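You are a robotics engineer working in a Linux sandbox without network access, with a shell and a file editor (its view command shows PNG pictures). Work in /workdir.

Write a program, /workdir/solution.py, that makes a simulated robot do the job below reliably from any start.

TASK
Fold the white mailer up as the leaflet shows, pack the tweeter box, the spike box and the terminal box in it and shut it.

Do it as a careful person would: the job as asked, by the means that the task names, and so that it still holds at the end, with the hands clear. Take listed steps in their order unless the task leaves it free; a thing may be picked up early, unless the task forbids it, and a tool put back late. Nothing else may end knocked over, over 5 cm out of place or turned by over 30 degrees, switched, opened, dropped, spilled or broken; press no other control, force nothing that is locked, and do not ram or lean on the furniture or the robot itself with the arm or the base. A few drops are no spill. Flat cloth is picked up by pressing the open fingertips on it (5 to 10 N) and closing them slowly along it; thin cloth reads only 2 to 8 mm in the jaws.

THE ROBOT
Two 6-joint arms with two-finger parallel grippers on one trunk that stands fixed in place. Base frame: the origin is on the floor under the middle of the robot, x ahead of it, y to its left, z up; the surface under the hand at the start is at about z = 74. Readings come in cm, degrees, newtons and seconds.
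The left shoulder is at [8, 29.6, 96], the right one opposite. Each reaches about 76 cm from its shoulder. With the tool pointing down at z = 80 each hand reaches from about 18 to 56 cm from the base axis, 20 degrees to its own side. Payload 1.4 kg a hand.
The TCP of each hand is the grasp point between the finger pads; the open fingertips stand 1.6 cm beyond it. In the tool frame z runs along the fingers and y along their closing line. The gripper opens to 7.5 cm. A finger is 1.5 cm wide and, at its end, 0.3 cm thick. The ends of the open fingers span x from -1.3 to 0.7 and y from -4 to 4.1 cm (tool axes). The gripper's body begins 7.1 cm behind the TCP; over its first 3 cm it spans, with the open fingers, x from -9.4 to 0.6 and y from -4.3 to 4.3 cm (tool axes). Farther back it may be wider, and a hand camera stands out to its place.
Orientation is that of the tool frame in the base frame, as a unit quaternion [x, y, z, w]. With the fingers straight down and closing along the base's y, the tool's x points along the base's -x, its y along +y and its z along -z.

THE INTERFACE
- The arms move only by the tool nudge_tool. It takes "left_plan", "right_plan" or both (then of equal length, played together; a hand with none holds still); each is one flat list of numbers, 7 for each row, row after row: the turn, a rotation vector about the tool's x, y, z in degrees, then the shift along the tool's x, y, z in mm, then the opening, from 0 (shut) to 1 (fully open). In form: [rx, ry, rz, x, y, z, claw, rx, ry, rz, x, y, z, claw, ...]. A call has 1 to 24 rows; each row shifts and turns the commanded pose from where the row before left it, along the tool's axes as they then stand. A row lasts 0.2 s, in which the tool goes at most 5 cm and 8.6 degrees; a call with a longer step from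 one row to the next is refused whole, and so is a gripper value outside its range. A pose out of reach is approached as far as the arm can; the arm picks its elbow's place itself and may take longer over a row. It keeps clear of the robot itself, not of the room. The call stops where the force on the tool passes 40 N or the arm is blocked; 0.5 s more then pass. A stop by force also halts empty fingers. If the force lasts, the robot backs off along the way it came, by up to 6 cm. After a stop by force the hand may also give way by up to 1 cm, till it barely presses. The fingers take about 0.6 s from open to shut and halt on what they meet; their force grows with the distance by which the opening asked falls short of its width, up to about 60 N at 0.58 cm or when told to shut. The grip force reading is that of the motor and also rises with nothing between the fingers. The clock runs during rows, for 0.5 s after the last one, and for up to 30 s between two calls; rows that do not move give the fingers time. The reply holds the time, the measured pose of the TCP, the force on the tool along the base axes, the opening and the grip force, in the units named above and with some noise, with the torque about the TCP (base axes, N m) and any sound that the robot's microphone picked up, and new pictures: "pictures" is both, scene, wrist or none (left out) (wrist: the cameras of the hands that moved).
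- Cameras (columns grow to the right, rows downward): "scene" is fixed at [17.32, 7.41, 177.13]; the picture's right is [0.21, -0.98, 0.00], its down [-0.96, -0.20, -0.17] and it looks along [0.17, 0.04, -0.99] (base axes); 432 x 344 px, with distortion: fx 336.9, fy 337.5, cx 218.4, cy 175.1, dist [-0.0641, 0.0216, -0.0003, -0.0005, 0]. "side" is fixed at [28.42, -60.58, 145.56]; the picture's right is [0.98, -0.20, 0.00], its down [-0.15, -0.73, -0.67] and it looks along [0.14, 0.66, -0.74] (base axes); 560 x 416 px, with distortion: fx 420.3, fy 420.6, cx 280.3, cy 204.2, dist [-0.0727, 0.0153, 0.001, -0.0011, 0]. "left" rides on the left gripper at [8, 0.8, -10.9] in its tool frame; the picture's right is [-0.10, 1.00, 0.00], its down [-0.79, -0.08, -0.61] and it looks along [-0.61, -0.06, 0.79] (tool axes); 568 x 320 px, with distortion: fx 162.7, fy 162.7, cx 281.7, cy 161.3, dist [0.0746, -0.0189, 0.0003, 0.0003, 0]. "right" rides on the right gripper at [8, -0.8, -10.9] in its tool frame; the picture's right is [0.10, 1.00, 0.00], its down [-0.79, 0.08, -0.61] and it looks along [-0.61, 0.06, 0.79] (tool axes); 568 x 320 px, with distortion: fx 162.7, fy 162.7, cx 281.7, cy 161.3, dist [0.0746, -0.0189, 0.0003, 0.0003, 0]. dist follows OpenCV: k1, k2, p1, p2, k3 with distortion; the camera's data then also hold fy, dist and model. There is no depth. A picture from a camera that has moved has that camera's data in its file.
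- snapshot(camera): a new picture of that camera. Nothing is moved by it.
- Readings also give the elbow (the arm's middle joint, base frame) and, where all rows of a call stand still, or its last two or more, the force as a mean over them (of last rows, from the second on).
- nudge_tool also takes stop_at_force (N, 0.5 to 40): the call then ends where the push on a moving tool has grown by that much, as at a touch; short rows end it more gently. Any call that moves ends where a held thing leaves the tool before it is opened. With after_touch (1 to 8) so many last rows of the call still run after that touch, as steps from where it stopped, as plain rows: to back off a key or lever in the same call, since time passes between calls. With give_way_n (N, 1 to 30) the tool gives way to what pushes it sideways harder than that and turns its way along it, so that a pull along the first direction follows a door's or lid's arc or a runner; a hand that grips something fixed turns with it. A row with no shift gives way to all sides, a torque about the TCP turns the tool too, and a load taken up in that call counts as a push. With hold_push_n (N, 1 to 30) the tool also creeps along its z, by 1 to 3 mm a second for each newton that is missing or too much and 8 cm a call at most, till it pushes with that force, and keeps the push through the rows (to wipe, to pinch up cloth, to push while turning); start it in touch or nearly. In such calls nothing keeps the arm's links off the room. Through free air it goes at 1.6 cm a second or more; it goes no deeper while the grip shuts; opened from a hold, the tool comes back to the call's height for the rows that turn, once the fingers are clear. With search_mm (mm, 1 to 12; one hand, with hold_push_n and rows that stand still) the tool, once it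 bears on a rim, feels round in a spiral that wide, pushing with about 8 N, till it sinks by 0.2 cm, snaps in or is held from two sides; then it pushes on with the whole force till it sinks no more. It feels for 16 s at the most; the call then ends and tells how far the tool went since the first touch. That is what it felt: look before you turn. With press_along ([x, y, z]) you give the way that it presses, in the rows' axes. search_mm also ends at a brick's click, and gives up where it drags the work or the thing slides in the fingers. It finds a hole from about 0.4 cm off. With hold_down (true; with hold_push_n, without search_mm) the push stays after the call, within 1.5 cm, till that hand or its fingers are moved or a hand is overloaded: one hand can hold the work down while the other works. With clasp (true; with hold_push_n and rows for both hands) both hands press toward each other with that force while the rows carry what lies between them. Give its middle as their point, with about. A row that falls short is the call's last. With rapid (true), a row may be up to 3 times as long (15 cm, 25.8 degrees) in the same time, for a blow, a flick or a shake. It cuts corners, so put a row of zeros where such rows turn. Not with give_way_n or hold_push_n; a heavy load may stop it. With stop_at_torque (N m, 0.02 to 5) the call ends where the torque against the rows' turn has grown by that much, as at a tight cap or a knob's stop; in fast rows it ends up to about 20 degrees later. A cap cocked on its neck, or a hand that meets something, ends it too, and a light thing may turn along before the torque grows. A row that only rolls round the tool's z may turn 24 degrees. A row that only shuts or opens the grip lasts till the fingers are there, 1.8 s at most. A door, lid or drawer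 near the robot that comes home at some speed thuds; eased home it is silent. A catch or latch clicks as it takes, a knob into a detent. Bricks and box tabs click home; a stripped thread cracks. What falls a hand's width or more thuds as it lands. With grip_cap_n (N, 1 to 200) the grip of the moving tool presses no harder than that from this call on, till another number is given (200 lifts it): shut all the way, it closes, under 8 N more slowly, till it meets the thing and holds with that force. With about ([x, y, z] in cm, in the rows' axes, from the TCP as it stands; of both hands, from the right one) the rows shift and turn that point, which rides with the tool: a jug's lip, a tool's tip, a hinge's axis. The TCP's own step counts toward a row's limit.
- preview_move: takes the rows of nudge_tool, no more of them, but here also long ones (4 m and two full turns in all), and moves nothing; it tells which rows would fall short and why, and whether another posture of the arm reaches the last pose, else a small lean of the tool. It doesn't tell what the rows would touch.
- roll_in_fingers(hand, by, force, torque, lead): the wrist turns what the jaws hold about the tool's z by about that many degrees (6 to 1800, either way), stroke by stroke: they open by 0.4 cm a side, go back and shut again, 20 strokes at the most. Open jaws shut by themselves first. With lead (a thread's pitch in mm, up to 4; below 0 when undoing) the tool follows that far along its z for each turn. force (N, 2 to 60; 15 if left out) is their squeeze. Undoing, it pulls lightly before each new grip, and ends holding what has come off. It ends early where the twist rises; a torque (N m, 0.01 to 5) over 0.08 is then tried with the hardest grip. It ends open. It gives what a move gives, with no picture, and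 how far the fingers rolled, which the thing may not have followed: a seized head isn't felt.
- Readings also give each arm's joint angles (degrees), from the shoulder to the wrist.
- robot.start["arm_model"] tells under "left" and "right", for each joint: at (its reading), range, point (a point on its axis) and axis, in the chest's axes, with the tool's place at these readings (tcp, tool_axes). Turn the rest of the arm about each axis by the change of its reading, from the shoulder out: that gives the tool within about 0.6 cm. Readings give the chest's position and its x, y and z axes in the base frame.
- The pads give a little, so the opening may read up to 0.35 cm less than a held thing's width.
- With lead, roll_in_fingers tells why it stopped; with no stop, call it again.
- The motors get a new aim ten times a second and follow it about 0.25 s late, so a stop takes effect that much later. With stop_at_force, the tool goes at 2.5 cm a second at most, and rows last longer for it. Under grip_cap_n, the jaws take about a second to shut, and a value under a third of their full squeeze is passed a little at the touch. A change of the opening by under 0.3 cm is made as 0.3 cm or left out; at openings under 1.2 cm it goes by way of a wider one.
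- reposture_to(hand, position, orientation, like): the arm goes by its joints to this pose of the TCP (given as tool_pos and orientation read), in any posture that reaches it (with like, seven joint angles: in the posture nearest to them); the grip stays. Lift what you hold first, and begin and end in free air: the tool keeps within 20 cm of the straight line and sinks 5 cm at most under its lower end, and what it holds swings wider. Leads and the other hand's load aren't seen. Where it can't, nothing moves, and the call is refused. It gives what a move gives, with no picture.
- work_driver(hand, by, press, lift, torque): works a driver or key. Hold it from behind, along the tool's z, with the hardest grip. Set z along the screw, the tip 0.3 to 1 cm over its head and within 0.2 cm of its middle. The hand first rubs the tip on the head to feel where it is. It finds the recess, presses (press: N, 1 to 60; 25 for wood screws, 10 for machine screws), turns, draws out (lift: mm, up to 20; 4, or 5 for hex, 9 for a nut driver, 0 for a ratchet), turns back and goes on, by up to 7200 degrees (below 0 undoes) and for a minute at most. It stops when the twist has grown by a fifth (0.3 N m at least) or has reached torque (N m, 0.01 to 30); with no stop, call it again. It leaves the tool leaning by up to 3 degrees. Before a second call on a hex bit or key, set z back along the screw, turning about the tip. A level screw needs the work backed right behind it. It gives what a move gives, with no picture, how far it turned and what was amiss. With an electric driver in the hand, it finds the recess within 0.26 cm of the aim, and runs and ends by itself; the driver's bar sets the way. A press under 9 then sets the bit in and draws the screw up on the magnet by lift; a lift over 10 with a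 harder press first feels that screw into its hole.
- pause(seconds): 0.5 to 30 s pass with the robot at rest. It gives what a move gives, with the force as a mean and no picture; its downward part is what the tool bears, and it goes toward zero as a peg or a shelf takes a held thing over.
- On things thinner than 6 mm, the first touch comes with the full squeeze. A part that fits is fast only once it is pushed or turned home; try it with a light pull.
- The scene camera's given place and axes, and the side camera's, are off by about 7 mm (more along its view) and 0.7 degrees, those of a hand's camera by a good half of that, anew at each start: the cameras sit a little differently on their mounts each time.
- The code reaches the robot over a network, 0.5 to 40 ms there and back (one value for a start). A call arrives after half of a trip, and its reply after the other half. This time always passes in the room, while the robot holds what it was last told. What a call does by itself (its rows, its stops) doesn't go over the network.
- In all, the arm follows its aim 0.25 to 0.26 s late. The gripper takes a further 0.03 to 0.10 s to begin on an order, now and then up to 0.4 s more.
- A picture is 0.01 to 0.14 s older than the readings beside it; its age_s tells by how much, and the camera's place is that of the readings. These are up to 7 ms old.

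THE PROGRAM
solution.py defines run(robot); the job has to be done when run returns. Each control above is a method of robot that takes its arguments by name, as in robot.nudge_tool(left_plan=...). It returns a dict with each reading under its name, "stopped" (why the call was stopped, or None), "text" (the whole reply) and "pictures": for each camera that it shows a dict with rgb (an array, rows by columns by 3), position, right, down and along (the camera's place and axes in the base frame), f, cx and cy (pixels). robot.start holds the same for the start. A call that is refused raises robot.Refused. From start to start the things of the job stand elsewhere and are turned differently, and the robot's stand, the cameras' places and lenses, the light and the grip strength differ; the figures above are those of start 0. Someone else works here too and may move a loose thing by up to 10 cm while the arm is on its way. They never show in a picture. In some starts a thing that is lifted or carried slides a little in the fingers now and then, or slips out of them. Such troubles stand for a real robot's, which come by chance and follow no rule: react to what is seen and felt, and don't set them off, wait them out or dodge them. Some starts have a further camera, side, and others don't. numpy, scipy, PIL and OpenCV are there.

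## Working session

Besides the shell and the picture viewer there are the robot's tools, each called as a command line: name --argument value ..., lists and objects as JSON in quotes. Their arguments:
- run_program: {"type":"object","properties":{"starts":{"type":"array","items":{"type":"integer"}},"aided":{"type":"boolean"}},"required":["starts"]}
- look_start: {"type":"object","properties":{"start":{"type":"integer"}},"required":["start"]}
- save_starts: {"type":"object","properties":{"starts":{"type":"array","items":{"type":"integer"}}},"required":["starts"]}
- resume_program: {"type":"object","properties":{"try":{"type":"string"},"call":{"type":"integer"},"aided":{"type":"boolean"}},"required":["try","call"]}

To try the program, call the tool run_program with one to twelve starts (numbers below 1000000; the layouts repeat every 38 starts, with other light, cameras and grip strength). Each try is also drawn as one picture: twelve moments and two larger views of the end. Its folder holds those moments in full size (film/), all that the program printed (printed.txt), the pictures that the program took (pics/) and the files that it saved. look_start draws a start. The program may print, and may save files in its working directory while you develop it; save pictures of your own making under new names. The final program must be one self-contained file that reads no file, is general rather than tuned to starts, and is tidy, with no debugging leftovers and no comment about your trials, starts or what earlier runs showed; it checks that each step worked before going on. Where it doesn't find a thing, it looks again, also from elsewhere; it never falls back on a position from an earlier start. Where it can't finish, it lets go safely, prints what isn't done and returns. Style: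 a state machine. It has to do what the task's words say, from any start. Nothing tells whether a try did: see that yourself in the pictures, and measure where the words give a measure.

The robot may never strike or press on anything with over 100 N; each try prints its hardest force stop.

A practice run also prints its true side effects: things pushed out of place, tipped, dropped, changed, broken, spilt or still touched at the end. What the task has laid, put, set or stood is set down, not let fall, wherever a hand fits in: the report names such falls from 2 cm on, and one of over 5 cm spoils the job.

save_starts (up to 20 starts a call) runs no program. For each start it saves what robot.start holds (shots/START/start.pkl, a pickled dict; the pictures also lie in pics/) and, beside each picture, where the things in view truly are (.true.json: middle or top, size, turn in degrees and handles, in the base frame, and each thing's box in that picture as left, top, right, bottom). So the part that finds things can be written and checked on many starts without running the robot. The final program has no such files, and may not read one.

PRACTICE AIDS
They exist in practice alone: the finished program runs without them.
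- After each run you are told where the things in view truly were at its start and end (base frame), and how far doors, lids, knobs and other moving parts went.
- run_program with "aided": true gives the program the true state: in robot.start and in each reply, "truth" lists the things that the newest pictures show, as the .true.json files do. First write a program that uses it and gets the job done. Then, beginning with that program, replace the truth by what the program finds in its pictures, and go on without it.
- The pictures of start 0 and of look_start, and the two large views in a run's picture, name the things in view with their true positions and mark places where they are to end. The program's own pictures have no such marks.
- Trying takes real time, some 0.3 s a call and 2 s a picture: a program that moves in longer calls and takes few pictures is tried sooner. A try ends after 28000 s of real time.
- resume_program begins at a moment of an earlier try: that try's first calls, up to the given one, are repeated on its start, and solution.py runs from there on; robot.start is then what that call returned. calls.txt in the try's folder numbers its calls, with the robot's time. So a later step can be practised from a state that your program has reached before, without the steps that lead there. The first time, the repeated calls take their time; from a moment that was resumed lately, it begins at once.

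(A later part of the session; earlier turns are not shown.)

```bash
cd /workdir && cat src/rig.py src/fold.py
```

```text
JAWS = 7.5
TIP = 1.6
OUT_OF_REACH = "the way is out of reach"


class Trouble(Exception):
    """A step that did not work."""


def tip_at(point, R, corner=(0.0, 0.0)):
    """Tool pose that puts a point of the fingers' end (x, y in the tool) at a place."""
    return frame(R, np.asarray(point, float) - R @ [corner[0], corner[1], TIP])


def standing(point, R):
    """Tool pose in which the shut fingers stand on a level surface at a place."""
    return tip_at(point, R, (0.6 if R[2, 0] < -0.02 else -0.8 if R[2, 0] > 0.02 else 0.0,
                             -0.3 * np.clip(R[2, 1] / 0.02, -1, 1)))


def shifted(T, x=0.0, y=0.0, z=0.0):
    return frame(T[:3, :3], T[:3, 3] + [x, y, z])


def leaning(toward, degrees):
    """Direction of fingers that point down and, by so many degrees, toward a level direction."""
    return unit(toward) * math.sin(math.radians(degrees)) - Z * math.cos(math.radians(degrees))


def row_from(A, B, claw):
    D = inverse(A) @ B
    return [float(v) for v in (*np.degrees(rotvec(D[:3, :3])), *(10 * D[:3, 3]), claw)]


class Arm:
    FRICTION = np.array([0.22, 0.55, 0.33, 0.25, 0.3, 0.25])

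    def __init__(self, name, start, chest):
        self.name = name
        self.kin = Kinematics(start["arm_model"][name], chest)
        self.errors = ArmErrors(self.kin)
        self.note(start)
        self.start_anew(False)
        self.claw = min(1.0, self.opening / JAWS)

    def start_anew(self, lost):
        """Takes the reading for the commanded pose; a lost arm knows that pose only roughly."""
        self.aim, self.command, self.lead, self.lost = self.reading, self.reading, np.zeros(6), lost

    def leading(self, T):
        """The command for a next aim, with each joint led by what its friction holds it back; and that lead."""
        q = self.kin.solve(T)[0]
        lead = np.clip(self.lead + 3 * (q - self.kin.solve(self.aim)[0]), -self.FRICTION, self.FRICTION)
        return self.kin.forward(q + lead) @ inverse(self.kin.forward(q)) @ T, lead

    def note(self, reply):
        if self.name + "_tool_pos" in reply:
            self.reading = frame(Rot.from_quat(reply[self.name + "_orientation"]).as_matrix(), reply[self.name + "_tool_pos"])
            self.force = np.array(reply[self.name + "_force"], float)
            self.opening, self.joints = reply[self.name + "_opening"], reply[self.name + "_joint angles"]

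    def margin(self, T):
        return self.kin.solve(T)[1]

    def body_clearance(self, T):
        """How far hand and wrist keep from the robot's plate and from the arm's own foot."""
        centres, radii = (a[:self.kin.HAND + 6] for a in self.kin.spheres(T))
        foot = self.kin.points[0]
        plate = np.maximum(centres[:, 0] - foot[0] - 10.0, centres[:, 2] - foot[2] + 5.0)
        return (np.minimum(plate, np.linalg.norm((centres - foot)[:, :2], axis=1) - 7.0) - radii).min()

    def outward(self, point):
        """The level direction from the arm's foot to a place."""
        return unit((np.asarray(point, float) - self.kin.points[0]) * [1, 1, 0])


class Rig:
    """Moves the arms. Poses are true ones, given in the frame `self.work`; a number in a way sets the opening (cm)."""
    ROWS = 24

    def __init__(self, robot):
        self.robot = robot
        chest = frame(np.array(robot.start["chest axes"], float).T, robot.start["chest position"])
        self.arms = {hand: Arm(hand, robot.start, chest) for hand in HANDS}
        self.work, self.clicks = np.eye(4), 0

    def call(self, control, **arguments):
        reply = getattr(self.robot, control)(**arguments)
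        for arm in self.arms.values():
            arm.note(reply)
        self.clicks += "click" in reply["text"]
        return reply

    def pose(self, hand):
        arm = self.arms[hand]
        return inverse(self.work) @ arm.errors.true(arm.reading)

    def aim(self, hand):
        arm = self.arms[hand]
        return inverse(self.work) @ arm.errors.true(arm.aim)

    def tip(self, hand):
        return apply(self.pose(hand), [0, 0, TIP])

    def lag(self, hand):
        """How far the soft arm stays behind its aim."""
        return self.aim(hand)[:3, 3] - self.pose(hand)[:3, 3]

    def force(self, hand):
        return self.work[:3, :3].T @ self.arms[hand].force

    def as_read(self, hand, T):
        return self.arms[hand].errors.read(self.work @ T)

    def pushing(self, hand, T, force, corner=(0.0, 0.0)):
        """The aim that makes the fingers' end, or another point of the tool, push with a force (N) at T."""
        T = self.work @ T
        aim = self.arms[hand].kin.loaded(T, self.work[:3, :3] @ force, apply(T, [*corner, TIP][:3]))
        return inverse(self.work) @ aim

    def arms_gap(self, left, right):
        (a, ra), (b, rb) = (self.arms[hand].kin.spheres(self.work @ T) for hand, T in zip(HANDS, (left, right)))
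        return (np.linalg.norm(a[:, None] - b, axis=2) - ra[:, None] - rb).min()

    def rows(self, hand, way, step, swing):
        """Cuts a way into rows of aim and claw. A pair of pose and opening changes both together."""
        arm = self.arms[hand]
        T, claw, out = arm.aim, arm.claw, []
        for item in way if isinstance(way, list) else [way]:
            goal, opening = item if isinstance(item, tuple) else (item, None) if np.ndim(item) else (None, item)
            T1 = T if goal is None else arm.kin.eased(self.as_read(hand, goal))
            claw1 = claw if opening is None else min(1.0, max(0.0, opening / JAWS))
            distance, angle = gap(T, T1)
            n = max(1, math.ceil(distance / step), math.ceil(angle / swing))
            late = goal is not None
            out += [(blend(T, T1, k / n), claw + (claw1 - claw) * (k - late) / n) for k in range(1, n + 1)]
            T, claw = T1, claw1
        return out if out[-1][1] == claw else out + [(T, claw)]

    def send(self, plans, options):
        """One call with as many of the rows as fit in; gives why it ended early, if it did, and how many rows are done."""
        arms, numbers, stages = [self.arms[hand] for hand in plans], {hand: [] for hand in plans}, []
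        for k, goals in enumerate(zip(*plans.values())):
            commands = [arm.leading(T) for arm, (T, _) in zip(arms, goals)]
            gaps = [gap(arm.command, C) for arm, (C, _) in zip(arms, commands)]
            n = max(max(1, math.ceil(distance / 4.95), math.ceil(angle / 8.55)) for distance, angle in gaps)
            if stages and len(stages) + n > self.ROWS:
                break
            for left in range(n, 0, -1):
                for arm, (T, claw), (C, lead) in zip(arms, goals, commands):
                    command = blend(arm.command, C, 1 / left)
                    numbers[arm.name] += row_from(arm.command, command, claw)
                    arm.aim, arm.command, arm.lead, arm.claw = blend(arm.aim, T, 1 / left), command, lead, claw
                stages.append((k, [(arm.aim, arm.command, arm.lead, arm.claw) for arm in arms]))
        reply = self.call("nudge_tool", **{hand + "_plan": plan for hand, plan in numbers.items()}, **options)
        last = re.search(r"(?:stopped in|as the arm can:) row (\d+)", reply["text"])
        k, states = stages[int(last.group(1)) - 1 if last else -1]
        for arm, state in zip(arms, states):
            arm.aim, arm.command, arm.lead, arm.claw = state
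        if reply["stopped"]:
            for arm in self.arms.values():
                arm.start_anew(True)
            return reply["stopped"].split(";")[0], k
        short = re.findall(r"(left|right) hand out of reach.*short by ([\d.]+) cm and ([\d.]+)", reply["text"])
        for hand, distance, angle in short:
            self.arms[hand].lost = True
            if float(distance) > 0.8 or float(angle) > 2.5:
                self.arms[hand].start_anew(True)
        return short and OUT_OF_REACH, k + 1

    def play(self, plans, patience=4, **options):
        """Plays rows. Past a few that fall short, where card slides out of the fingers, or after one jolt, it goes on."""
        count, shortfalls = max(len(plan) for plan in plans.values()), 0
        plans = {hand: plan + plan[-1:] * (count - len(plan)) for hand, plan in plans.items()}
        resting = {hand: (arm.aim, arm.claw) for hand, arm in self.arms.items() if hand not in plans}
        while count:
            why, done = self.send(plans, options)
            count -= done
            plans = {hand: plan[done:] for hand, plan in plans.items()}
            if why == OUT_OF_REACH:
                shortfalls += 1
            elif why:
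                patience -= 1 if "held thing left" in why else 3
                plans.update({hand: [row] * count for hand, row in resting.items()})
            if patience < 0 or shortfalls > 5:
                raise Trouble(why)

    def move(self, ways, step=3.0, swing=7.0, **options):
        self.play({hand: self.rows(hand, way, step, swing) for hand, way in ways.items()}, **options)

    def swing_rows(self, hand, goals, opening):
        """Rows through free air that go evenly in the joints from pose to pose."""
        arm = self.arms[hand]
        T, fine = arm.aim, []
        for goal in goals:
            T1 = arm.kin.eased(self.as_read(hand, goal))
            q0, q1 = arm.kin.solve(T)[0], arm.kin.solve(T1)[0]
            rest0, rest1 = inverse(arm.kin.forward(q0)) @ T, inverse(arm.kin.forward(q1)) @ T1
            n = max(2, math.ceil(np.abs(q1 - q0).max() / 1.5))
            for k in range(1, n + 1):
                P = arm.kin.forward(q0 + (q1 - q0) * k / n) @ blend(rest0, rest1, k / n)
                P[2, 3] = max(P[2, 3], T[2, 3] + (T1[2, 3] - T[2, 3]) * k / n - 0.5)
                fine.append(P)
            T = T1
        poses, last = [], arm.aim
        for P, following in zip(fine, fine[1:]):
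            distance, angle = gap(last, following)
            if distance > 4.2 or angle > 7.6:
                poses.append(P)
                last = P
        claw = arm.claw if opening is None else min(1.0, opening / JAWS)
        return [(P, claw) for P in poses + [T]]

    def reachable(self, hand, goals):
        """Asks the robot whether the hand could travel by way of these poses."""
        poses = [T for T, _ in self.swing_rows(hand, goals, None)]
        poses = [self.arms[hand].command] + poses[::-math.ceil(len(poses) / self.ROWS)][::-1]
        plan = [number for A, B in zip(poses, poses[1:]) for number in row_from(A, B, 1.0)]
        return "fall short" not in self.call("preview_move", **{hand + "_plan": plan})["text"]

    def travel(self, goals, opening=None):
        """Takes the hands through free air by way of the given poses."""
        lost = [self.arms[hand] for hand in goals if self.arms[hand].lost]
        for arm in lost:
            arm.start_anew(True)
        self.play({hand: self.swing_rows(hand, way if isinstance(way, list) else [way], opening) for hand, way in goals.items()}, 0)
        for arm in lost:
            with suppress(self.robot.Refused):
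                arm.lost = bool(self.call("reposture_to", hand=arm.name, position=arm.command[:3, 3].tolist(), like=arm.joints,
                                          orientation=Rot.from_matrix(arm.command[:3, :3]).as_quat().tolist())["stopped"])

    def settle(self, hand, T, tries=2, within=0.1, axes=(1, 1, 1)):
        """Makes up for what the soft arm falls short of a place."""
        for _ in range(tries):
            miss = (T[:3, 3] - self.pose(hand)[:3, 3]) * axes
            if np.linalg.norm(miss) < within:
                break
            self.move({hand: shifted(self.aim(hand), *np.clip(miss, -2.5, 2.5))})


HAND_AT = {side_sign: hand for hand, side_sign in SIDES.items()}
PALM = (0.3, 0.0, -7.1)
REST = frame(aimed(leaning(X, 10), -X), [35, 29, 95])


def cos_sin(degrees):
    return math.cos(math.radians(degrees)), math.sin(math.radians(degrees))


def rest(rig, *hands, by_way_of=()):
    """Takes hands, shut, to where they are clear of the mailer and their cameras see it."""
    rig.travel({hand: [*by_way_of, inverse(rig.work) @ mirrored(REST, hand)] for hand in hands}, 0)


def lift_off(rig, hand, height):
    here = rig.pose(hand)
    rig.move({hand: [here, shifted(here, z=height)]}, step=2)


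def hold(rig, hand, T, force):
    """Sets shut fingers down at a pose and leaves them pushing there with a force."""
    rig.move({hand: shifted(T, z=0.8)}, step=1.5)
    rig.settle(hand, shifted(T, z=0.8), 1, 0.3)
    lag = rig.lag(hand)
    rig.move({hand: [shifted(T, *lag - 0.4 * Z), shifted(rig.pushing(hand, T, force), *lag)]}, step=0.6)


def hold_base(rig, hand, x, y, R, force, by_way_of=()):
    T = standing([x, y, CARD], R)
    rig.travel({hand: [*by_way_of, shifted(T, z=4)]}, 0)
    hold(rig, hand, T, force)


class Crease:
    """A fold line through a point, and the flap that turns up about it."""

    def __init__(self, x, y, out, length):
        self.point, self.out, self.length = np.array([x, y, CARD / 2]), out, length

    def along(self, angle):
        return np.dot(cos_sin(angle), [self.out, Z])

    def ahead(self, angle):
        return self.along(angle + 90)

    def at(self, angle, radius, off):
        return self.point + self.along(angle) * radius + self.ahead(angle) * off


def pry(rig, hand, crease, camera_side, press, lift, top, give, tilt=7.0, opening=JAWS):
    """Lifts a flat flap by pressing one fingertip against its cut edge; gives the height at which the table was felt."""
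    def turned(angle):
        return aimed(leaning(-crease.out, tilt - give * angle), camera_side)

    corner = (0, np.sign(turned(0)[:, 1] @ crease.out) * opening / 2)

    def at_edge(angle, beyond=0.0):
        return tip_at(crease.at(angle, crease.length + beyond, -0.1), turned(angle), corner)

    before = at_edge(0, 1.2)
    rig.travel({hand: [shifted(before, z=8), shifted(before, z=4)]}, opening)
    rig.move({hand: shifted(before, z=1)}, step=1.5)
    rig.settle(hand, shifted(before, z=1), 1, 0.2)
    lag = np.minimum(rig.lag(hand), [9, 9, 0])
    pressed = rig.pushing(hand, at_edge(0, -0.5), -crease.out * max(press, 7) - 2 * Z, corner)
    rig.move({hand: [shifted(before, *lag - 0.5 * Z), shifted(pressed, *lag)]}, step=0.5)
    off = np.clip(apply(rig.pose(hand), [*corner, TIP]) - crease.at(0, crease.length, -0.1), -0.8, 0.8)
    forces = {a: -crease.along(a) * press + crease.ahead(a) * (min(1.2, a - 2) + lift * min(1, a / 16)) for a in range(0, top + 1, 5)}
    rig.move({hand: [shifted(rig.pushing(hand, at_edge(a), force, corner), *off) for a, force in forces.items()]}, step=0.7)
    here = rig.pose(hand)
    rig.move({hand: [here, shifted(here, *crease.along(top) * 2.2)]}, step=1.2)
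    return off[2]


def pry_front(rig):
    """With the blank lying across and its lid to the left, raises the front wall enough for a finger."""
    hold_base(rig, "left", -3, 3.8, aimed(leaning(0.2 * X - Y, 38), -X), -27 * Z - 5 * Y)
    felt = pry(rig, "right", Crease(-3, -5.9, -Y, 7.25), -X, 13, 3.2, 40, 0.6)
    lift_off(rig, "left", 4)
    rest(rig, *HANDS)
    return felt


def hold_for_back(rig):
    hold_base(rig, "right", -3, -2.8, aimed(leaning(Y, 38), -X), -25 * Z + 4 * Y)


def pry_back(rig):
    """Raises back wall, lid and tuck together by the tuck's edge."""
    hold_for_back(rig)
    felt = pry(rig, "left", Crease(-3, 12.6, Y, 18.7), -X, 10, 1.1, 40, 0.7)
    lift_off(rig, "right", 4)
    rest(rig, *HANDS)
    return felt


def fold_back(rig, felt, raised):
    """Gets a finger under the lid, raises it, then breaks the back wall's crease far over so that it stays upright."""
    hand, crease = "left", Crease(-3, 5.9, Y, 7.3)

    def at(y, z, lean):
        return tip_at([-3, y, z + felt], aimed(leaning(-Y, lean), -X))

    def behind(angle, radius=5.5):
        return at(*crease.at(angle, radius, -0.3)[1:], np.interp(angle, [0, 30, 60, 90, 160], [50, 64, 66, 55, 30]))

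    hold_for_back(rig)
    if not raised:
        rig.travel({hand: [shifted(behind(2.5, 27), z=9), shifted(behind(2.5, 27.5), z=3)]}, 0)
        rig.move({hand: [behind(2.5, 27), behind(3, 23.5)]}, step=1.5)
        rig.move({hand: [behind(a, 22.5) for a in range(10, 111, 10)] + [behind(a, 21) for a in range(95, 49, -15)]}, step=3.5)
    else:
        rig.travel({hand: at(28, 9, 55)}, 0)
    rig.move({hand: [at(22, 8, 64), at(17, 4, 66)]}, step=3.5)
    rig.move({hand: [at(10.8, 2.7, 66), behind(45, 5.2), behind(58, 5.2)]}, step=1.5)
    rig.move({hand: [rig.pushing(hand, behind(a), crease.ahead(a) * np.interp(a, [60, 80, 130, 150, 160], [1.5, 3.5, 5, 18, 24]))
                     for a in range(70, 161, 10)]}, step=1.2)
    rig.call("pause", seconds=4)
    rig.move({hand: [behind(a) for a in range(150, 69, -20)] + [shifted(behind(70), y=7)]}, step=2)
    lift_off(rig, "right", 4)
    rest(rig, hand, by_way_of=[at(26, 9, 50)])
    rest(rig, "right")


ROUND_THE_LID = [standing([-14, 16, 23], aimed(leaning(X - Y, 35), -X)), standing([-14, 3, 23], aimed(leaning(X, 20), -X)),
                 standing([-5, 0.5, 14], aimed(leaning(X, 10), -X))]


def fold_front(rig, felt):
    """Breaks the front wall's crease far over, just past the fingers that hold the base."""
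    hand, crease = "right", Crease(4, -5.9, -Y, 7.25)

    def behind(angle, radius=5.3):
        return tip_at(crease.at(angle, radius, -0.3) + felt * Z, aimed(leaning(Y, np.interp(angle, [0, 90, 160], [52, 58, 50])), -X))

    hold_base(rig, "left", -5, 2.8, aimed(leaning(X, 10), -X), -25 * Z - 3 * Y, ROUND_THE_LID)
    rig.travel({hand: [shifted(behind(8, 9), y=-3, z=5), behind(8, 9)]}, 0)
    rig.settle(hand, behind(8, 9), 1)
    rig.move({hand: [behind(9, 5.6)] + [rig.pushing(hand, behind(a), crease.ahead(a) * np.interp(a, [130, 150, 160], [3.5, 16, 20]))
                                        for a in range(20, 161, 10)]}, step=1.2)
    rig.call("pause", seconds=3)
    rig.move({hand: [behind(a) for a in range(150, 69, -20)] + [shifted(behind(70), y=-5)]}, step=2)
    here = rig.pose("left")
    rig.move({"left": [here, shifted(here, y=-1.5, z=3), shifted(here, y=-2, z=10)]}, step=2.5)
    rest(rig, "left", by_way_of=ROUND_THE_LID[::-1])
    rest(rig, hand, by_way_of=[standing([2, -22, 12], aimed(leaning(Y, 30), -X))])


def slide_by_front_wall(rig, front, goal):
    """Takes the mailer by its standing front wall and slides it over the table to a pose."""
    hand, start = "left", rig.work
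    grip = tip_at(Crease(-5, -5.9, -Y, 7.25).at(front, 4.9, 0), aimed(leaning(X, 15), -X))
    way = ROUND_THE_LID[:2] if yaw_of(start) > -45 else []
    rig.travel({hand: [*way, shifted(grip, y=2, z=8), shifted(grip, z=4)]}, 4.5)
    rig.move({hand: grip}, step=1.5)
    rig.settle(hand, grip, 1, 0.2)
    rig.move({hand: 0}, grip_cap_n=200)
    held = rig.aim(hand)
    rig.move({hand: [inverse(start) @ blend(start, goal, (1 - cos_sin(a)[0]) / 2) @ held for a in range(9, 181, 9)]}, step=2.5, swing=8)
    rig.work = goal
    rig.move({hand: 4.5})
    lift_off(rig, hand, 7)
    rest(rig, hand, by_way_of=[shifted(rig.aim(hand), x=-12, y=-1, z=4)])


def over_the_tray(s):
    """A way for the hand opposite to side s to above the base."""
    return [standing([-s * 13, -3, 16], aimed(leaning(s * X, 10), -s * X - Y)),
            standing([-s * 5.5, 0, 11], aimed(leaning(s * X, 20), -s * X))]


def hold_for_side(rig, s):
    way = over_the_tray(s)
    hold_base(rig, HAND_AT[-s], -s * 5.5, -0.5, way[-1][:3, :3], -22 * Z + 3 * s * X, way)


def leave_the_tray(rig, s):
    lift_off(rig, HAND_AT[-s], 9)
    rest(rig, HAND_AT[-s], by_way_of=over_the_tray(s)[::-1])


def within_roll(rig, hand, T, limit=114):
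    """The pose rolled about the fingers' end by as much as the last joint asks."""
    def roll(pose):
        return rig.arms[hand].kin.solve(rig.as_read(hand, pose))[0][5]

    more = roll(T) - np.clip(roll(T), -limit, limit)
    return min((T @ hinge([0, 0, TIP], Z, k * more) for k in (1, -1)), key=lambda pose: abs(roll(pose))) if more else T


def fold_ear(rig, s, e):
    """Sweeps the ear on side s of the front (e = -1) or back wall (e = 1) inward and pinches it against that wall."""
    hand, pivot = HAND_AT[s], np.array([s * 9.99, e * 5.9, 2.5])

    def key(angle, outer=None, push=2.0):
        along, ahead = (np.dot(cos_sin(a), [s * X, -e * Y]) for a in (angle, angle + 90))
        point = pivot + along * np.interp(angle, [30, 75, 110, 150], [4.0, 3.6, 3.2, 3.0]) - 0.2 * ahead
        opening = max(0, (np.interp(angle, [110, 150], [7.6, 6.15]) if outer is None else outer) - e * point[1])
        R = aimed(leaning(-s * X, np.interp(angle, [60, 120], [42, 45])), Z)
        T = within_roll(rig, hand, tip_at(point + e * Y * opening / 2, R, (0.3, 0)))
        return rig.pushing(hand, T, ahead * push * np.interp(angle, [120, 150], [1, 0])), opening

    before = shifted(key(-50, push=0)[0], y=e * 2.5)
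    rig.travel({hand: shifted(before, x=s * 5.5, z=2.5)}, 0)
    rig.move({hand: before}, step=2)
    rig.move({hand: [key(a) for a in (*range(-50, 101, 15), 112, 124, 136, 148, 160, 160)]}, step=1.2, grip_cap_n=200)
    rig.call("pause", seconds=2)
    rig.move({hand: [key(a, 6.0, 0) for a in (145, 130, 115, 100, 85, 85)]}, step=1.2)
    T, opening = key(80, 7.2, 0)
    rig.move({hand: [(T, opening), shifted(T, x=s * 7, z=2)]}, step=2)


def pry_side(rig, s):
    return pry(rig, HAND_AT[s], Crease(s * 17.3, -2.5, s * X, 7.9), -Y, 8, 1.9, 55, 0.1, tilt=15, opening=4)


def roll_side(rig, s, felt):
    """Lifts a side wall with one finger, bends its inner part over the ears and pinches the two parts together."""
    hand = HAND_AT[s]

    def key(out, z, lean, opening, push_out=0.0, push_up=0.0):
        tilt = np.interp(lean, [0, 40], [38, 8])
        R = turn(X, tilt) @ aimed(leaning(-s * X, lean), -Y)
        inner = (0, -np.sign(R[0, 1]) * s * opening / 2)
        T = tip_at([s * out, np.interp(tilt, [8, 38], [-2.5, 1.4]), z + felt], R, inner)
        return rig.pushing(hand, T, np.array([s * push_out, 0, push_up]), inner), opening

    rig.travel({hand: [key(29, 8, 35, 0)[0], key(27.5, 4, 45, 0)[0]]}, 0)
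    rig.move({hand: [key(27, 0.9, 50, 0), key(25, 0.8, 52, 0), key(23, 1.0, 54, 0, -1.5), key(21, 3, 57, 0, -1, 0.5),
                     key(19.2, 5.9, 60, 0, -1, 0.5), key(16.6, 8.6, 60, 0, -1, 0.5)]}, step=1.5)
    rig.move({hand: [key(16, 9, 60, 7, -1, 0.5), key(13.1, 10.2, 59, 7, -1), key(11, 10.6, 55, 7, -1), key(9.3, 10.5, 50, 7, -1),
                     key(7.8, 10.1, 45, 6.6, -1, -1), key(6.8, 9.2, 40, 6, -1.5, -1.5)]}, step=1)
    rig.move({hand: [key(6.4, 7.4, 27, 5.4, -1, -2), key(7, 5.4, 14, 4.1, -0.5, -2), key(7.9, 4, 5, 2.9, 0, -2),
                     key(8.4, 3, 0, 2.3, 0, -2)]}, step=0.8)
    rig.move({hand: [0] * 4}, grip_cap_n=200)


def lock_side(rig, s, felt):
    """With the doubled wall between the fingers, presses its top down with the palm until the tabs click."""
    hand, R, clicks = HAND_AT[s], turn(X, 38) @ aimed(-Z, -Y), rig.clicks
    x = s * np.clip(s * rig.tip(hand)[0], 9.5, 10.5)

    def palm(z, force=0.0):
        return rig.pushing(hand, frame(R, [x, -2.6, z + felt] - R @ PALM), -Z * force, PALM)

    rig.move({hand: [1.6] * 2 + [palm(9.3), palm(8.2, 3)]}, step=1.2)
    rig.move({hand: [1.02] * 3})
    for force in range(8, 36, 5):
        rig.move({hand: palm(8.0, force)}, step=0.8)
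        if rig.clicks > clicks or rig.force(hand)[2] > 31:
            break
    rig.move({hand: [1.5] * 5 + [palm(9.5), 4.5, shifted(palm(9.5), z=7.5)]}, step=2)
    rest(rig, hand, by_way_of=[shifted(rig.aim(hand), x=s * 10, y=-2, z=2)])


def straddle_side(rig, s):
    """Comes down over a doubled wall that stands and takes it between the fingers."""
    hand, T = HAND_AT[s], tip_at([s * 10, 1.4, 3], turn(X, 38) @ aimed(-Z, -Y))
    rig.travel({hand: [shifted(T, x=s * 10, y=-2, z=9), shifted(T, z=7)]}, 4.5)
    rig.move({hand: [T, 0, 0, 0]}, step=1.5, grip_cap_n=200)
```

```bash
cd /workdir && cat src/lid.py src/plan.py src/pack.py
```

```text
def lid_frames(lid, tuck=0.0):
    return panel_frames({"back": 90, "lid": lid, "tuck": tuck})


def side_on(s, lean):
    """Fingers that reach in from side s along a flap's faces, in the axes of the flat blank."""
    return aimed(np.dot(cos_sin(lean), [-Y, -s * X]), s * X - Y)


def crease_tuck(rig, s, lid, top=110):
    """Takes the tuck by its faces and bends it over, pushing along the lid so that the lid itself keeps its place."""
    hand, upright = HAND_AT[s], -16

    def grip(lid_angle, tuck=0.0, back=0.0):
        return lid_frames(lid_angle, tuck)["tuck"] @ tip_at([s * (4.5 + back), 26.5, CARD / 2], side_on(s, 68))

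    def bent(lid_angle, tuck, down=9.0, ahead=-1.7):
        F, T = lid_frames(lid_angle)["lid"], grip(lid_angle, tuck)
        on_crease = apply(inverse(T), apply(F, [s * 4.5, 24.66, 0]))
        return shifted(rig.pushing(hand, T, F[:3, :3] @ [0, -down, ahead], on_crease), *lag)

    rig.travel({hand: [grip(lid, back=16), grip(lid, back=8)]}, 5)
    rig.move({hand: grip(lid)}, step=2)
    rig.settle(hand, grip(lid), 2, 0.3)
    lag = rig.lag(hand)
    rig.move({hand: [0] * 2}, grip_cap_n=200)
    rig.move({hand: [bent(lid, 0, 8, 0)] + [bent(lid + (upright - lid) * a / 60, a) for a in range(10, 61, 10)]}, step=1.5)
    rig.move({hand: [bent(upright, a) for a in range(70, 101, 10)]}, step=1.5)
    _, y, z = apply(rig.pose(hand) @ inverse(grip(0)), [0, 5.9, 18.9])
    yielded = np.clip(math.degrees(math.atan2(5.9 - y, z - 7.47)) - upright, -5, 15)
    rig.move({hand: bent(upright, top + yielded)}, step=1.5)
    rig.move({hand: [bent(upright, 90, 8, -1), bent(upright, 75, 6, -0.5), bent(upright, 63, 0, 0)]}, step=1.5)
    rig.move({hand: [3, 3, shifted(rig.aim(hand), x=s * 10)]}, step=2)
    rest(rig, hand, by_way_of=[shifted(rig.aim(hand), x=s * 8, y=-3)])


def onto_the_goods(s):
    """A way for the hand of side s under the tuck and down on the middle box."""
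    def leant(lean, x, y, z):
        return standing([s * (1.2 + x), y, 2.1 + z], turn(Y, s * 8) @ aimed(leaning(Y, lean), -Y))

    return [leant(30, 16, -3.8, 7.9), leant(30, 0, -3.8, 6.7), leant(35, 0, -1.6, 3.4), leant(39.5, 0, 0.5, 0)]


def fold_wing(rig, s, lid):
    """While the other hand holds the packed tray down, sweeps a wing round and pinches it against the lid."""
    hand, holder = HAND_AT[s], HAND_AT[-s]
    F, R = lid_frames(lid + 9)["lid"], side_on(s, 78)

    def key(out, front, back, push=0.0):
        opening = max(0, front - back)
        T = F @ tip_at([s * (9.22 + out), 18.8, CARD / 2 + front - opening / 2], R)
        return rig.pushing(hand, T, F[:3, :3] @ unit([-s * front, 0, out]) * push), opening

    *way, held = onto_the_goods(-s)
    rig.travel({holder: way}, 0)
    hold(rig, holder, held, -15 * Z)
    before = key(3.6, -4, 0)[0]
    rig.travel({hand: [shifted(before, x=s * 9, y=-8), shifted(before, x=s * 7)]}, 0)
    rig.move({hand: before}, step=2)
    rig.move({hand: [key(3.6, 0, 0, 1), key(3.3, 2.2, -1, 2), key(2.4, 3.5, -2.5, 2), key(0.8, 3.9, -3, 2), key(-1, 3.5, -3, 2),
                     key(-2.3, 2.4, -2, 2), key(-3.1, 1, -1, 1), key(-3.4, 0.1, -0.5), key(-3.4, 0.1, -0.5)]}, step=1.2, grip_cap_n=200)
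    rig.call("pause", seconds=1)
    rig.move({hand: [key(-3, 1.2, -1.5), key(-2, 2.6, -2), key(1, 3, -2.5), key(9, 3, -2.5)]}, step=1.5)
    rig.move({holder: [rig.pose(holder)] + [shifted(T, z=0.6) for T in way[::-1]]}, step=2.5)
    rest(rig, *HANDS)


def astride(s, lid, tuck, on_tuck, on_lid=None, tilt=None, opening=None):
    """Pose and opening with one fingertip on the tuck and the other on the lid, so far from their crease, or level with it."""
    F = lid_frames(lid, tuck)
    front = apply(F["tuck"], [s * 1.5, 24.66 + on_tuck, 0])
    back = None if on_lid is None else apply(F["lid"], [s * 1.5, 24.66 - on_lid, 0])
    if tilt is not None:
        across = np.array([0, *cos_sin(tilt)]) * opening
        front, back = (front, front + across) if back is None else (back - across, back)
    line = back - front
    return tip_at((front + back) / 2, turn(line, s * 15) @ aimed(np.cross(line, X), s * X), (0.3, 0)), np.linalg.norm(line)


def shut_lid(rig, s, lid, tuck):
    """Brings the lid down between two fingers that keep the tuck bent in, steers the tuck behind the front wall and presses."""
    hand, lag = HAND_AT[s], np.zeros(3)

    def follow(*keys, press=0.0):
        way = [astride(s, *key) for key in keys]
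        rig.move({hand: [(shifted(rig.pushing(hand, T, -press * (Z + 0.2 * Y)), *lag), opening) for T, opening in way]}, step=1.2)

    def felt_lid():
        tips = [apply(rig.pose(hand), [0.3, k * rig.arms[hand].opening / 2, TIP]) for k in (-1, 1)]
        _, y, z = max(tips, key=lambda tip: tip[1])
        return math.degrees(math.atan2(5.9 - y, z - 7.47))

    first, poised = (lid, tuck, 5, None, 5, JAWS), (46, 106, 4.6, 6)
    above = astride(s, *first)[0]
    rig.travel({hand: [shifted(above, x=s * 14, y=-2, z=3), shifted(above, z=2.5)]}, JAWS)
    rig.settle(hand, shifted(above, z=2), 1, 0.3)
    follow(first, (lid + 6, (tuck + 103) / 2, 5, None, -2, JAWS), (lid + 9, 103, 5, None, -8, JAWS),
           (5, 105, 4.8, 2.3), (18, 105, 4.8, 3.6), (32, 105, 4.7, 5), poised)
    rig.settle(hand, astride(s, *poised)[0], 2, 0.25)
    lag = rig.aim(hand)[:3, 3] - astride(s, *poised)[0][:3, 3]
    follow((55, 107, 4.2, 6), (63, 105, 3.4, 6))
    for press in range(3, 19, 3):
        follow((72, 100, 2.6, 6), press=press)
        if felt_lid() > 69:
            break
    follow((73, 100, 4, 6, 2, 6.6), (76, 100, 4, 6, -10, JAWS), press=3)
    follow((82, 90, 4, 5.7, -12, JAWS), (90, 90, 4, 5.5, -12, JAWS), press=3)
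    follow((90, 90, 4, 5.5, -12, JAWS), press=14)
    rig.call("pause", seconds=2)
    lift_off(rig, hand, 10)
    rest(rig, hand, by_way_of=[shifted(rig.aim(hand), x=s * 14, z=2)])


def rectangle(half, y0, y1):
    return np.array([(-half, y0, 0), (half, y0, 0), (half, y1, 0), (-half, y1, 0)], float)


def between(poses, count=8):
    return [blend(A, B, k / count) for A, B in zip(poses, poses[1:]) for k in range(count)] + poses[-1:]


class Plan:
    """Where the mailer lies for each stage: across the robot for its long walls, then facing it for all the rest."""
    STAGES = ("turning", "walls", "sliding", "sides", "packing")

    def __init__(self, table):
        self.table = table
        self.across = max((level(x, -3, 0) for x in np.arange(np.clip(table.front + 10.5, 36, 42), 42.5)),
                          key=lambda pose: self.room(pose) - 0.1 * abs(pose[0, 3] - 40))
        self.facing = level(np.clip(table.front + 10, 40, 41.5), 0, -90)

    def room(self, pose):
        """How far, up to 3 cm, the flat blank keeps from what stands round it."""
        return min(value_at(self.table.room, apply(pose, EDGES)).min(), 3)

    def drags(self, pose):
        """The poses by way of which the flat blank is turned across, clear of what stands round it."""
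        straight = between([pose, self.across], max(6, round(gap(pose, self.across)[1] / 7.5)))
        shifts = [max(np.arange(-12, 12.5), key=lambda x: self.room(shifted(T, x=x)) - 0.1 * abs(x)) for T in straight[1:-1]]
        shifts = np.r_[0, np.convolve(shifts, [0.25, 0.5, 0.25], "same"), 0]
        return [shifted(T, x=x) for T, x in zip(straight, shifts)]

    def needs(self, stage, pose):
        """The cells of the table that card and hands pass low over: in this stage, and from this stage on."""
        k = self.STAGES.index(stage)
        across, facing = pose if k in (1, 2) else self.across, pose if k > 2 else self.facing
        cells = [blank_cells(between(self.drags(pose), 2)) if k == 0 else None,
                 blank_cells([across]) | cells_under([apply(across, rectangle(6, -22.5, 38.5))]),
                 cells_under(apply(T, r) for T in between([across, facing], 12) for r in (rectangle(25.3, -6, 6), rectangle(15.4, -8, 8))),
                 cells_under(apply(facing, r) for r in (rectangle(26.5, -14.5, 14.5), rectangle(37.5, -3.5, 6.7))),
                 cells_under([apply(facing, rectangle(17, -14, 20))])]
        return cells[k], np.any(cells[k:], 0)


HOOKS = [(np.array([s * x, y, 0.0]), unit([-s, slant, 0])) for s in (-1, 1)
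         for x, y, slant in ((15.9, -6.6, 1), (15.9, 6.6, -1), (12.2, 13.7, -0.13), (9.4, 24.9, -1))]


def squeezing(bench, poses):
    """For each hand, a way and forces by which two fingertips in opposed corners take the flat blank far along the poses."""
    def apart(pair):
        return pair[0][1, 3] > pair[1][1, 3] and bench.rig.arms_gap(*pair) > 2.2

    ways = {(hand, k): bench.following(hand, [apply(poses[0], seat - 3.2 * way_in)] + [apply(T, seat) for T in poses])
            for hand in HANDS for k, (seat, way_in) in enumerate(HOOKS)}
    best, choice = 2, None
    for i, j in np.ndindex(len(HOOKS), len(HOOKS)):
        line = HOOKS[j][0] - HOOKS[i][0]
        if np.linalg.norm(line) < 18 or (opposed := min(unit(line) @ HOOKS[i][1], -unit(line) @ HOOKS[j][1])) < 0.7:
            continue
        count = len(list(takewhile(apart, zip(ways["left", i], ways["right", j]))))
        if count + opposed - 1 > best:
            best, choice = count + opposed - 1, (count, {"left": (i, unit(line)), "right": (j, -unit(line))})
    if not choice:
        raise Trouble("the hands cannot reach round the blank")
    count, hooks = choice
    return {hand: (ways[hand, k][:count], [0 * Z] + [T[:3, :3] @ (2.5 * line + HOOKS[k][1]) for T in poses])
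            for hand, (k, line) in hooks.items()}


def headings(way):
    """The directions in which the fingers' end arrives at the poses of a way; shorter where it hardly moves."""
    tips = np.array([apply(T, [0, 0, TIP]) for T in way])
    steps = np.diff(tips, axis=0, prepend=tips[:1])
    return steps / np.maximum(np.linalg.norm(steps, axis=1, keepdims=True), 1)


def slide_fingers(rig, ways):
    """Sets shut fingers on the table and slides them along their ways, each pushing sideways with its forces."""
    rig.travel({hand: [shifted(way[0], z=8), shifted(way[0], z=3.5)] for hand, (way, _) in ways.items()}, 0)
    aims = {hand: [shifted(rig.pushing(hand, T, force + 2.5 * drag - 4 * Z), *0.15 * force - 0.3 * Z)
                   for T, force, drag in zip(way, forces, headings(way))] for hand, (way, forces) in ways.items()}
    rig.move({hand: way[:2] for hand, way in aims.items()}, step=1)
    longest = max(gap(A, B)[0] for way in aims.values() for A, B in zip(way[1:], way[2:]))
    rig.move({hand: between(way[1:], math.ceil(longest / 1.3)) for hand, way in aims.items()}, step=4.5)
    misses = np.array([(apply(way[-1], [0, 0, TIP]) - rig.tip(hand)) * [1, 1, 0] for hand, (way, _) in ways.items()])
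    if len(ways) > 1:
        line = unit(rig.tip("left") - rig.tip("right"))
        misses -= np.outer((misses - misses.mean(0)) @ line, line)
    rig.move({hand: shifted(rig.aim(hand), *np.clip(miss, -3, 3)) for hand, miss in zip(ways, misses)}, step=1)
    loose = {hand: shifted(rig.pose(hand), *-0.3 * forces[len(way) - 1]) for hand, (way, forces) in ways.items()}
    rig.move({hand: [T, shifted(T, z=7)] for hand, T in loose.items()}, step=2)
    rest(rig, *ways)


SLOTS = {"spike box": (-5.85, -18, 0.0), "terminal box": (5.5, 18, 0.0), "tweeter box": (-0.2, 0, 0.5)}
GRIP_HEIGHT = 1.0
PACKING_LEANS = (24, 19, 29, 15, 33)
OPEN_FINGERS = np.array([(x, s * y, z) for s in (-1, 1) for x, y, z in ((0.7, 4.2, TIP), (-0.9, 4.2, TIP), (-2, 4.9, 0.4), (0.7, 4.9, 0.4))])


def like_turns(name):
    return (0, 90, 180, 270) if GOODS[name][0] == GOODS[name][1] else (0, 180)


def grips(name, leans, skews=(0,)):
    """Tool poses, in a box's own axes, that take it across its width: the likeliest first."""
    return [tip_at([0, 0, GOODS[name][2] - GRIP_HEIGHT], turn(Z, a + skew) @ aimed(leaning(X, lean), -X))
            for skew in skews for lean in leans for a in like_turns(name)]


def rim_of(name, pose):
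    corners = footprint(name)
    return apply(pose, np.linspace(corners, np.roll(corners, -1, 0), 5).reshape(-1, 3))


class Bench:
    """What is on the table at one moment, and which moves it leaves free. All poses are in the base frame."""

    def __init__(self, rig, table, frames, boxes, caution=0):
        self.rig, self.table, self.frames, self.boxes, self.caution = rig, table, frames, boxes, caution
        outlines = [apply(F, outline) for F, outline in zip(frames, OUTLINES.values())]
        self.card = cells_under(outline for outline in outlines if outline[:, 2].min() < TABLE + 2)

    def card_gap(self, centres, radii):
        gaps = [np.hypot(np.maximum(0, -depth_inside(outline, p)), p[:, 2] - CARD / 2) - radii
                for outline, p in zip(OUTLINES.values(), (apply(inverse(F), centres) for F in self.frames))]
        return np.min(gaps)

    def reaches(self, hand, T, margin, clearance=0.6):
        """Whether the arm reaches a pose clear of the robot, the table, what stands on it and the mailer."""
        arm = self.rig.arms[hand]
        read = arm.errors.read(T)
        if arm.margin(read) < margin or arm.body_clearance(read) < clearance:
            return False
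        centres, radii = (a[2:arm.kin.HAND + 6] for a in arm.kin.spheres(T))
        beside = np.maximum(centres[:, 1] - self.table.right + 6.5, centres[:, 2] - TABLE - 8)
        room = np.min([value_at(self.table.room, centres) - 1, centres[:, 2] - TABLE, beside], 0) - radii
        return room.min() > 0.4 and self.card_gap(centres, radii) > 0.7

    def can_take(self, hand, name, T):
        """Whether the open hand can come down to a pose without touching another thing."""
        fingers = apply(T, OPEN_FINGERS)
        if any(depth_inside(apply(pose, footprint(other)), fingers).max() > -0.5 for other, pose in self.boxes.items() if other != name):
            return False
        if not self.reaches(hand, T, 2 + self.caution, 0.8 + self.caution):
            return False
        if min(self.card_gap(fingers + Z * z, 0.0) for z in (0.6, 3, 6)) < 0.7:
            return False
        return self.rig.reachable(hand, [inverse(self.rig.work) @ P for P in (*way_down(self.rig, hand, T), shifted(T, z=-0.5))])

    def hands_for(self, pose):
        return HANDS if pose[1, 3] > 0 else HANDS[::-1]

    def packing_grip(self, name, pose):
        """A hand and a grip that hold the box as it must be held in the mailer, or None."""
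        hand = self.hands_for(pose)[0]
        return next(((hand, G) for G in grips(name, PACKING_LEANS) if self.can_take(hand, name, pose @ G)), None)

    def spots(self, name, hand, busy):
        """Places where a box could lie, lengthwise to the arm and outside the busy cells: the best first."""
        out = (CELLS - self.rig.arms[hand].kin.points[0])[..., :2]
        reach, free = np.linalg.norm(out, axis=2), distance_from(busy)
        others = [np.linalg.norm(CELLS - pose[:3, 3], axis=2) - 6 for other, pose in self.boxes.items() if other != name]
        slack = np.min([free - 0.5, self.table.inside + 0.5, self.table.room - 4, reach - 21, 60 - reach, *others], 0)
        worth = np.minimum(slack, 7) - 0.04 * np.linalg.norm(CELLS - self.boxes[name][:3, 3], axis=2) - 0.03 * np.abs(reach - 40)
        cells = np.argwhere(slack > 3.2)
        poses = (level(*CELLS[i, j, :2], math.degrees(math.atan2(*out[i, j, ::-1]))) for i, j in sorted(cells, key=lambda c: -worth[tuple(c)])[:400:3])
        return [pose for pose in poses if value_at(free, rim_of(name, pose)).min() > 1.4]

    def laid(self, name, pose):
        """A box's pose with the height of what it lies on."""
        return shifted(pose, z=TABLE + CARD * value_at(self.card, rim_of(name, pose)).any() - pose[2, 3])

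    def takes(self, hand, name):
        """The grips by which a hand can lift a box at all."""
        every = grips(name, (24, 12, 34, 0, -15, 40, -30), (0, 12, -12, 24, -24))
        return list(islice((G for G in every if self.can_take(hand, name, self.boxes[name] @ G)), 6))

    def parking(self, name, busy):
        """A hand, its grip on a box and its pose to set that down outside the busy cells, or None."""
        for hand in self.hands_for(self.boxes[name]):
            takes = self.takes(hand, name)
            for spot in self.spots(name, hand, busy)[:40] if takes else ():
                puts = ((G, self.laid(name, spot) @ frame(turn(Z, a)) @ G) for G in takes for a in like_turns(name))
                for G, put in puts if self.packing_grip(name, spot) else ():
                    if self.can_take(hand, name, put):
                        return hand, G, put
        return None

    def carrying(self, hand, start, goal):
        """The lowest way from above one pose to above another that keeps hand and box off the mailer."""
        for height in (3.5, 7, 11, 15):
            way = [shifted(start, z=height), shifted(goal, z=height)]
            if all(self.reaches(hand, T, -5) and self.card_gap(T[None, :3, 3] + 2 * Z, 4.5) > 0 for T in between(way)[1:-1]):
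                return way + [shifted(goal, z=3)]
        return [shifted(start, z=7), mirrored(REST, hand), shifted(goal, z=7), shifted(goal, z=3)]

    def following(self, hand, points):
        """Poses in which the shut fingers follow points on the table, from the first for as far as they can."""
        arm, best = self.rig.arms[hand], []

        def pose(point, roll):
            out = arm.outward(point)
            lean = np.interp((point - arm.kin.points[0]) @ out, [13, 27, 45, 62, 70], [-30, 0, 15, 40, 52])
            return standing(point, aimed(leaning(out, lean), turn(Z, roll * SIDES[hand]) @ -out))

        inside = value_at(self.table.inside, np.array(points))
        least = np.minimum.accumulate(inside)
        onto_the_edge = (least < 1.5) & (inside > np.maximum(least + 1, -1.5))
        points = points[:np.argmax(np.r_[onto_the_edge, True])]
        for roll in (45, 0, 90, -45, -90):
            way = list(takewhile(lambda T: self.reaches(hand, T, 4), (pose(point, roll) for point in points)))
            best = max(best, way, key=len)
            if len(best) == len(points):
                break
        return best

    def drawing(self, name, busy):
        """A hand and a way along which its fingertip can draw a box out of the busy cells and into reach, or None."""
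        start = self.boxes[name][:3, 3] * [1, 1, 0] + TABLE * Z
        card = distance_from(self.card)
        hand = self.hands_for(self.boxes[name])[0]
        spots = sorted((spot[:3, 3] for spot in self.spots(name, hand, busy)), key=lambda spot: np.linalg.norm(spot - start))
        for behind, spot in ((behind, spot) for behind in (6, 4, 2) for spot in spots[:12]):
            line = np.linspace(start, spot, 8)
            gaps = np.min([value_at(card, line) - 4.5] + [np.linalg.norm(line - pose[:3, 3], axis=1) - 8.5 for other, pose in self.boxes.items() if other != name], 0)
            if gaps.min() > min(0, gaps[0]) - 0.5:
                way = self.following(hand, line - np.outer(np.linspace(behind, 2, 8), unit(spot - start)))
                if len(way) > 4:
                    return hand, way
        return None

    def clearing(self, name, now, later, must_grip):
        """The move, if any, that takes a box out of the cells that are needed, or makes it fit to be packed."""
        def clear_of(busy):
            return value_at(distance_from(busy), rim_of(name, self.boxes[name])).min() > 0

        fit = self.packing_grip(name, self.boxes[name]) is not None
        if fit and clear_of(later):
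            return None
        goals = [later]
        if not clear_of(now) or must_grip and not fit:
            flat = bool(self.frames[:, 2, 2].min() > 0.9)
            goals += [np.abs(CELLS[..., 1]) > 9] * flat + [now]
        if any(self.takes(hand, name) for hand in HANDS):
            return next((("park", *move) for move in (self.parking(name, busy) for busy in goals) if move), None)
        return next((("draw", *move) for move in (self.drawing(name, busy) for busy in (later, now, self.card)) if move), None)


def way_down(rig, hand, T):
    """Poses by way of which a hand comes to hover above a pose; near the arm's foot they lie farther out."""
    arm = rig.arms[hand]
    out = arm.outward(T[:3, 3])
    near = np.clip(28 - (T[:3, 3] - arm.kin.points[0]) @ out, 0, 8)
    return [shifted(T, *10 * Z + 0.8 * near * out), shifted(T, *5 * Z + 0.25 * near * out)]


def take(rig, hand, name, T):
    """Comes down on a box, grips it and lifts it; gives how far above the planned pose it was gripped."""
    rig.move({hand: [way_down(rig, hand, T)[-1], shifted(T, z=0.6)]}, step=1.5)
    rig.settle(hand, T, 2, 0.15)
    rig.move({hand: [0] * 2}, grip_cap_n=25)
    high = rig.pose(hand)[2, 3] - T[2, 3]
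    rig.move({hand: [0 if holds(rig, hand, name) else JAWS, shifted(rig.aim(hand), z=3.5)]}, step=1.5)
    check_held(rig, hand, name)
    return high


def holds(rig, hand, name):
    return rig.arms[hand].claw == 0 and -0.7 < rig.arms[hand].opening - GOODS[name][1] < 1.2


def check_held(rig, hand, name):
    if not holds(rig, hand, name):
        raise Trouble(f"the {name} is not in the fingers")


def set_down(rig, hand, name, T, opening):
    rig.move({hand: shifted(T, z=0.8)}, step=1.5, patience=0)
    check_held(rig, hand, name)
    rig.settle(hand, shifted(T, z=0.15), 2, 0.15)
    rig.move({hand: [opening] * 2}, grip_cap_n=200)


def beside_the_tray(s, lean=24):
    return tip_at([s * 24, -1, 6], aimed(leaning(Y, lean), -Y))


def put_in_the_tray(rig, hand, name, lean, high):
    """Takes the held box over the side wall and sets it down in its slot, the fingers leaning away from the near wall."""
    s, (x, tilt, drop), (_, width, tall) = SIDES[hand], SLOTS[name], GOODS[name]
    z = CARD + tall - GRIP_HEIGHT + high + drop + abs(cos_sin(tilt)[1]) * width / 2
    T = tip_at([x, 0.4, z], turn(Y, -tilt) @ aimed(leaning(Y, lean), -Y))
    rig.travel({hand: [shifted(beside_the_tray(s, lean), x=-s * 7, z=5), shifted(T, y=-0.5, z=9.5)]})
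    check_held(rig, hand, name)
    rig.move({hand: shifted(T, z=3)}, step=2, patience=0)
    rig.settle(hand, shifted(T, z=2.5), 1, 0.15)
    set_down(rig, hand, name, T, width + 0.5)
    here = rig.aim(hand)
    rig.move({hand: [shifted(here, *-2 * here[:3, 2]), shifted(here, -1.5 * np.sign(tilt), -1, 10)]}, step=2)
    rest(rig, hand, by_way_of=[shifted(beside_the_tray(s), y=-2, z=8)])
```

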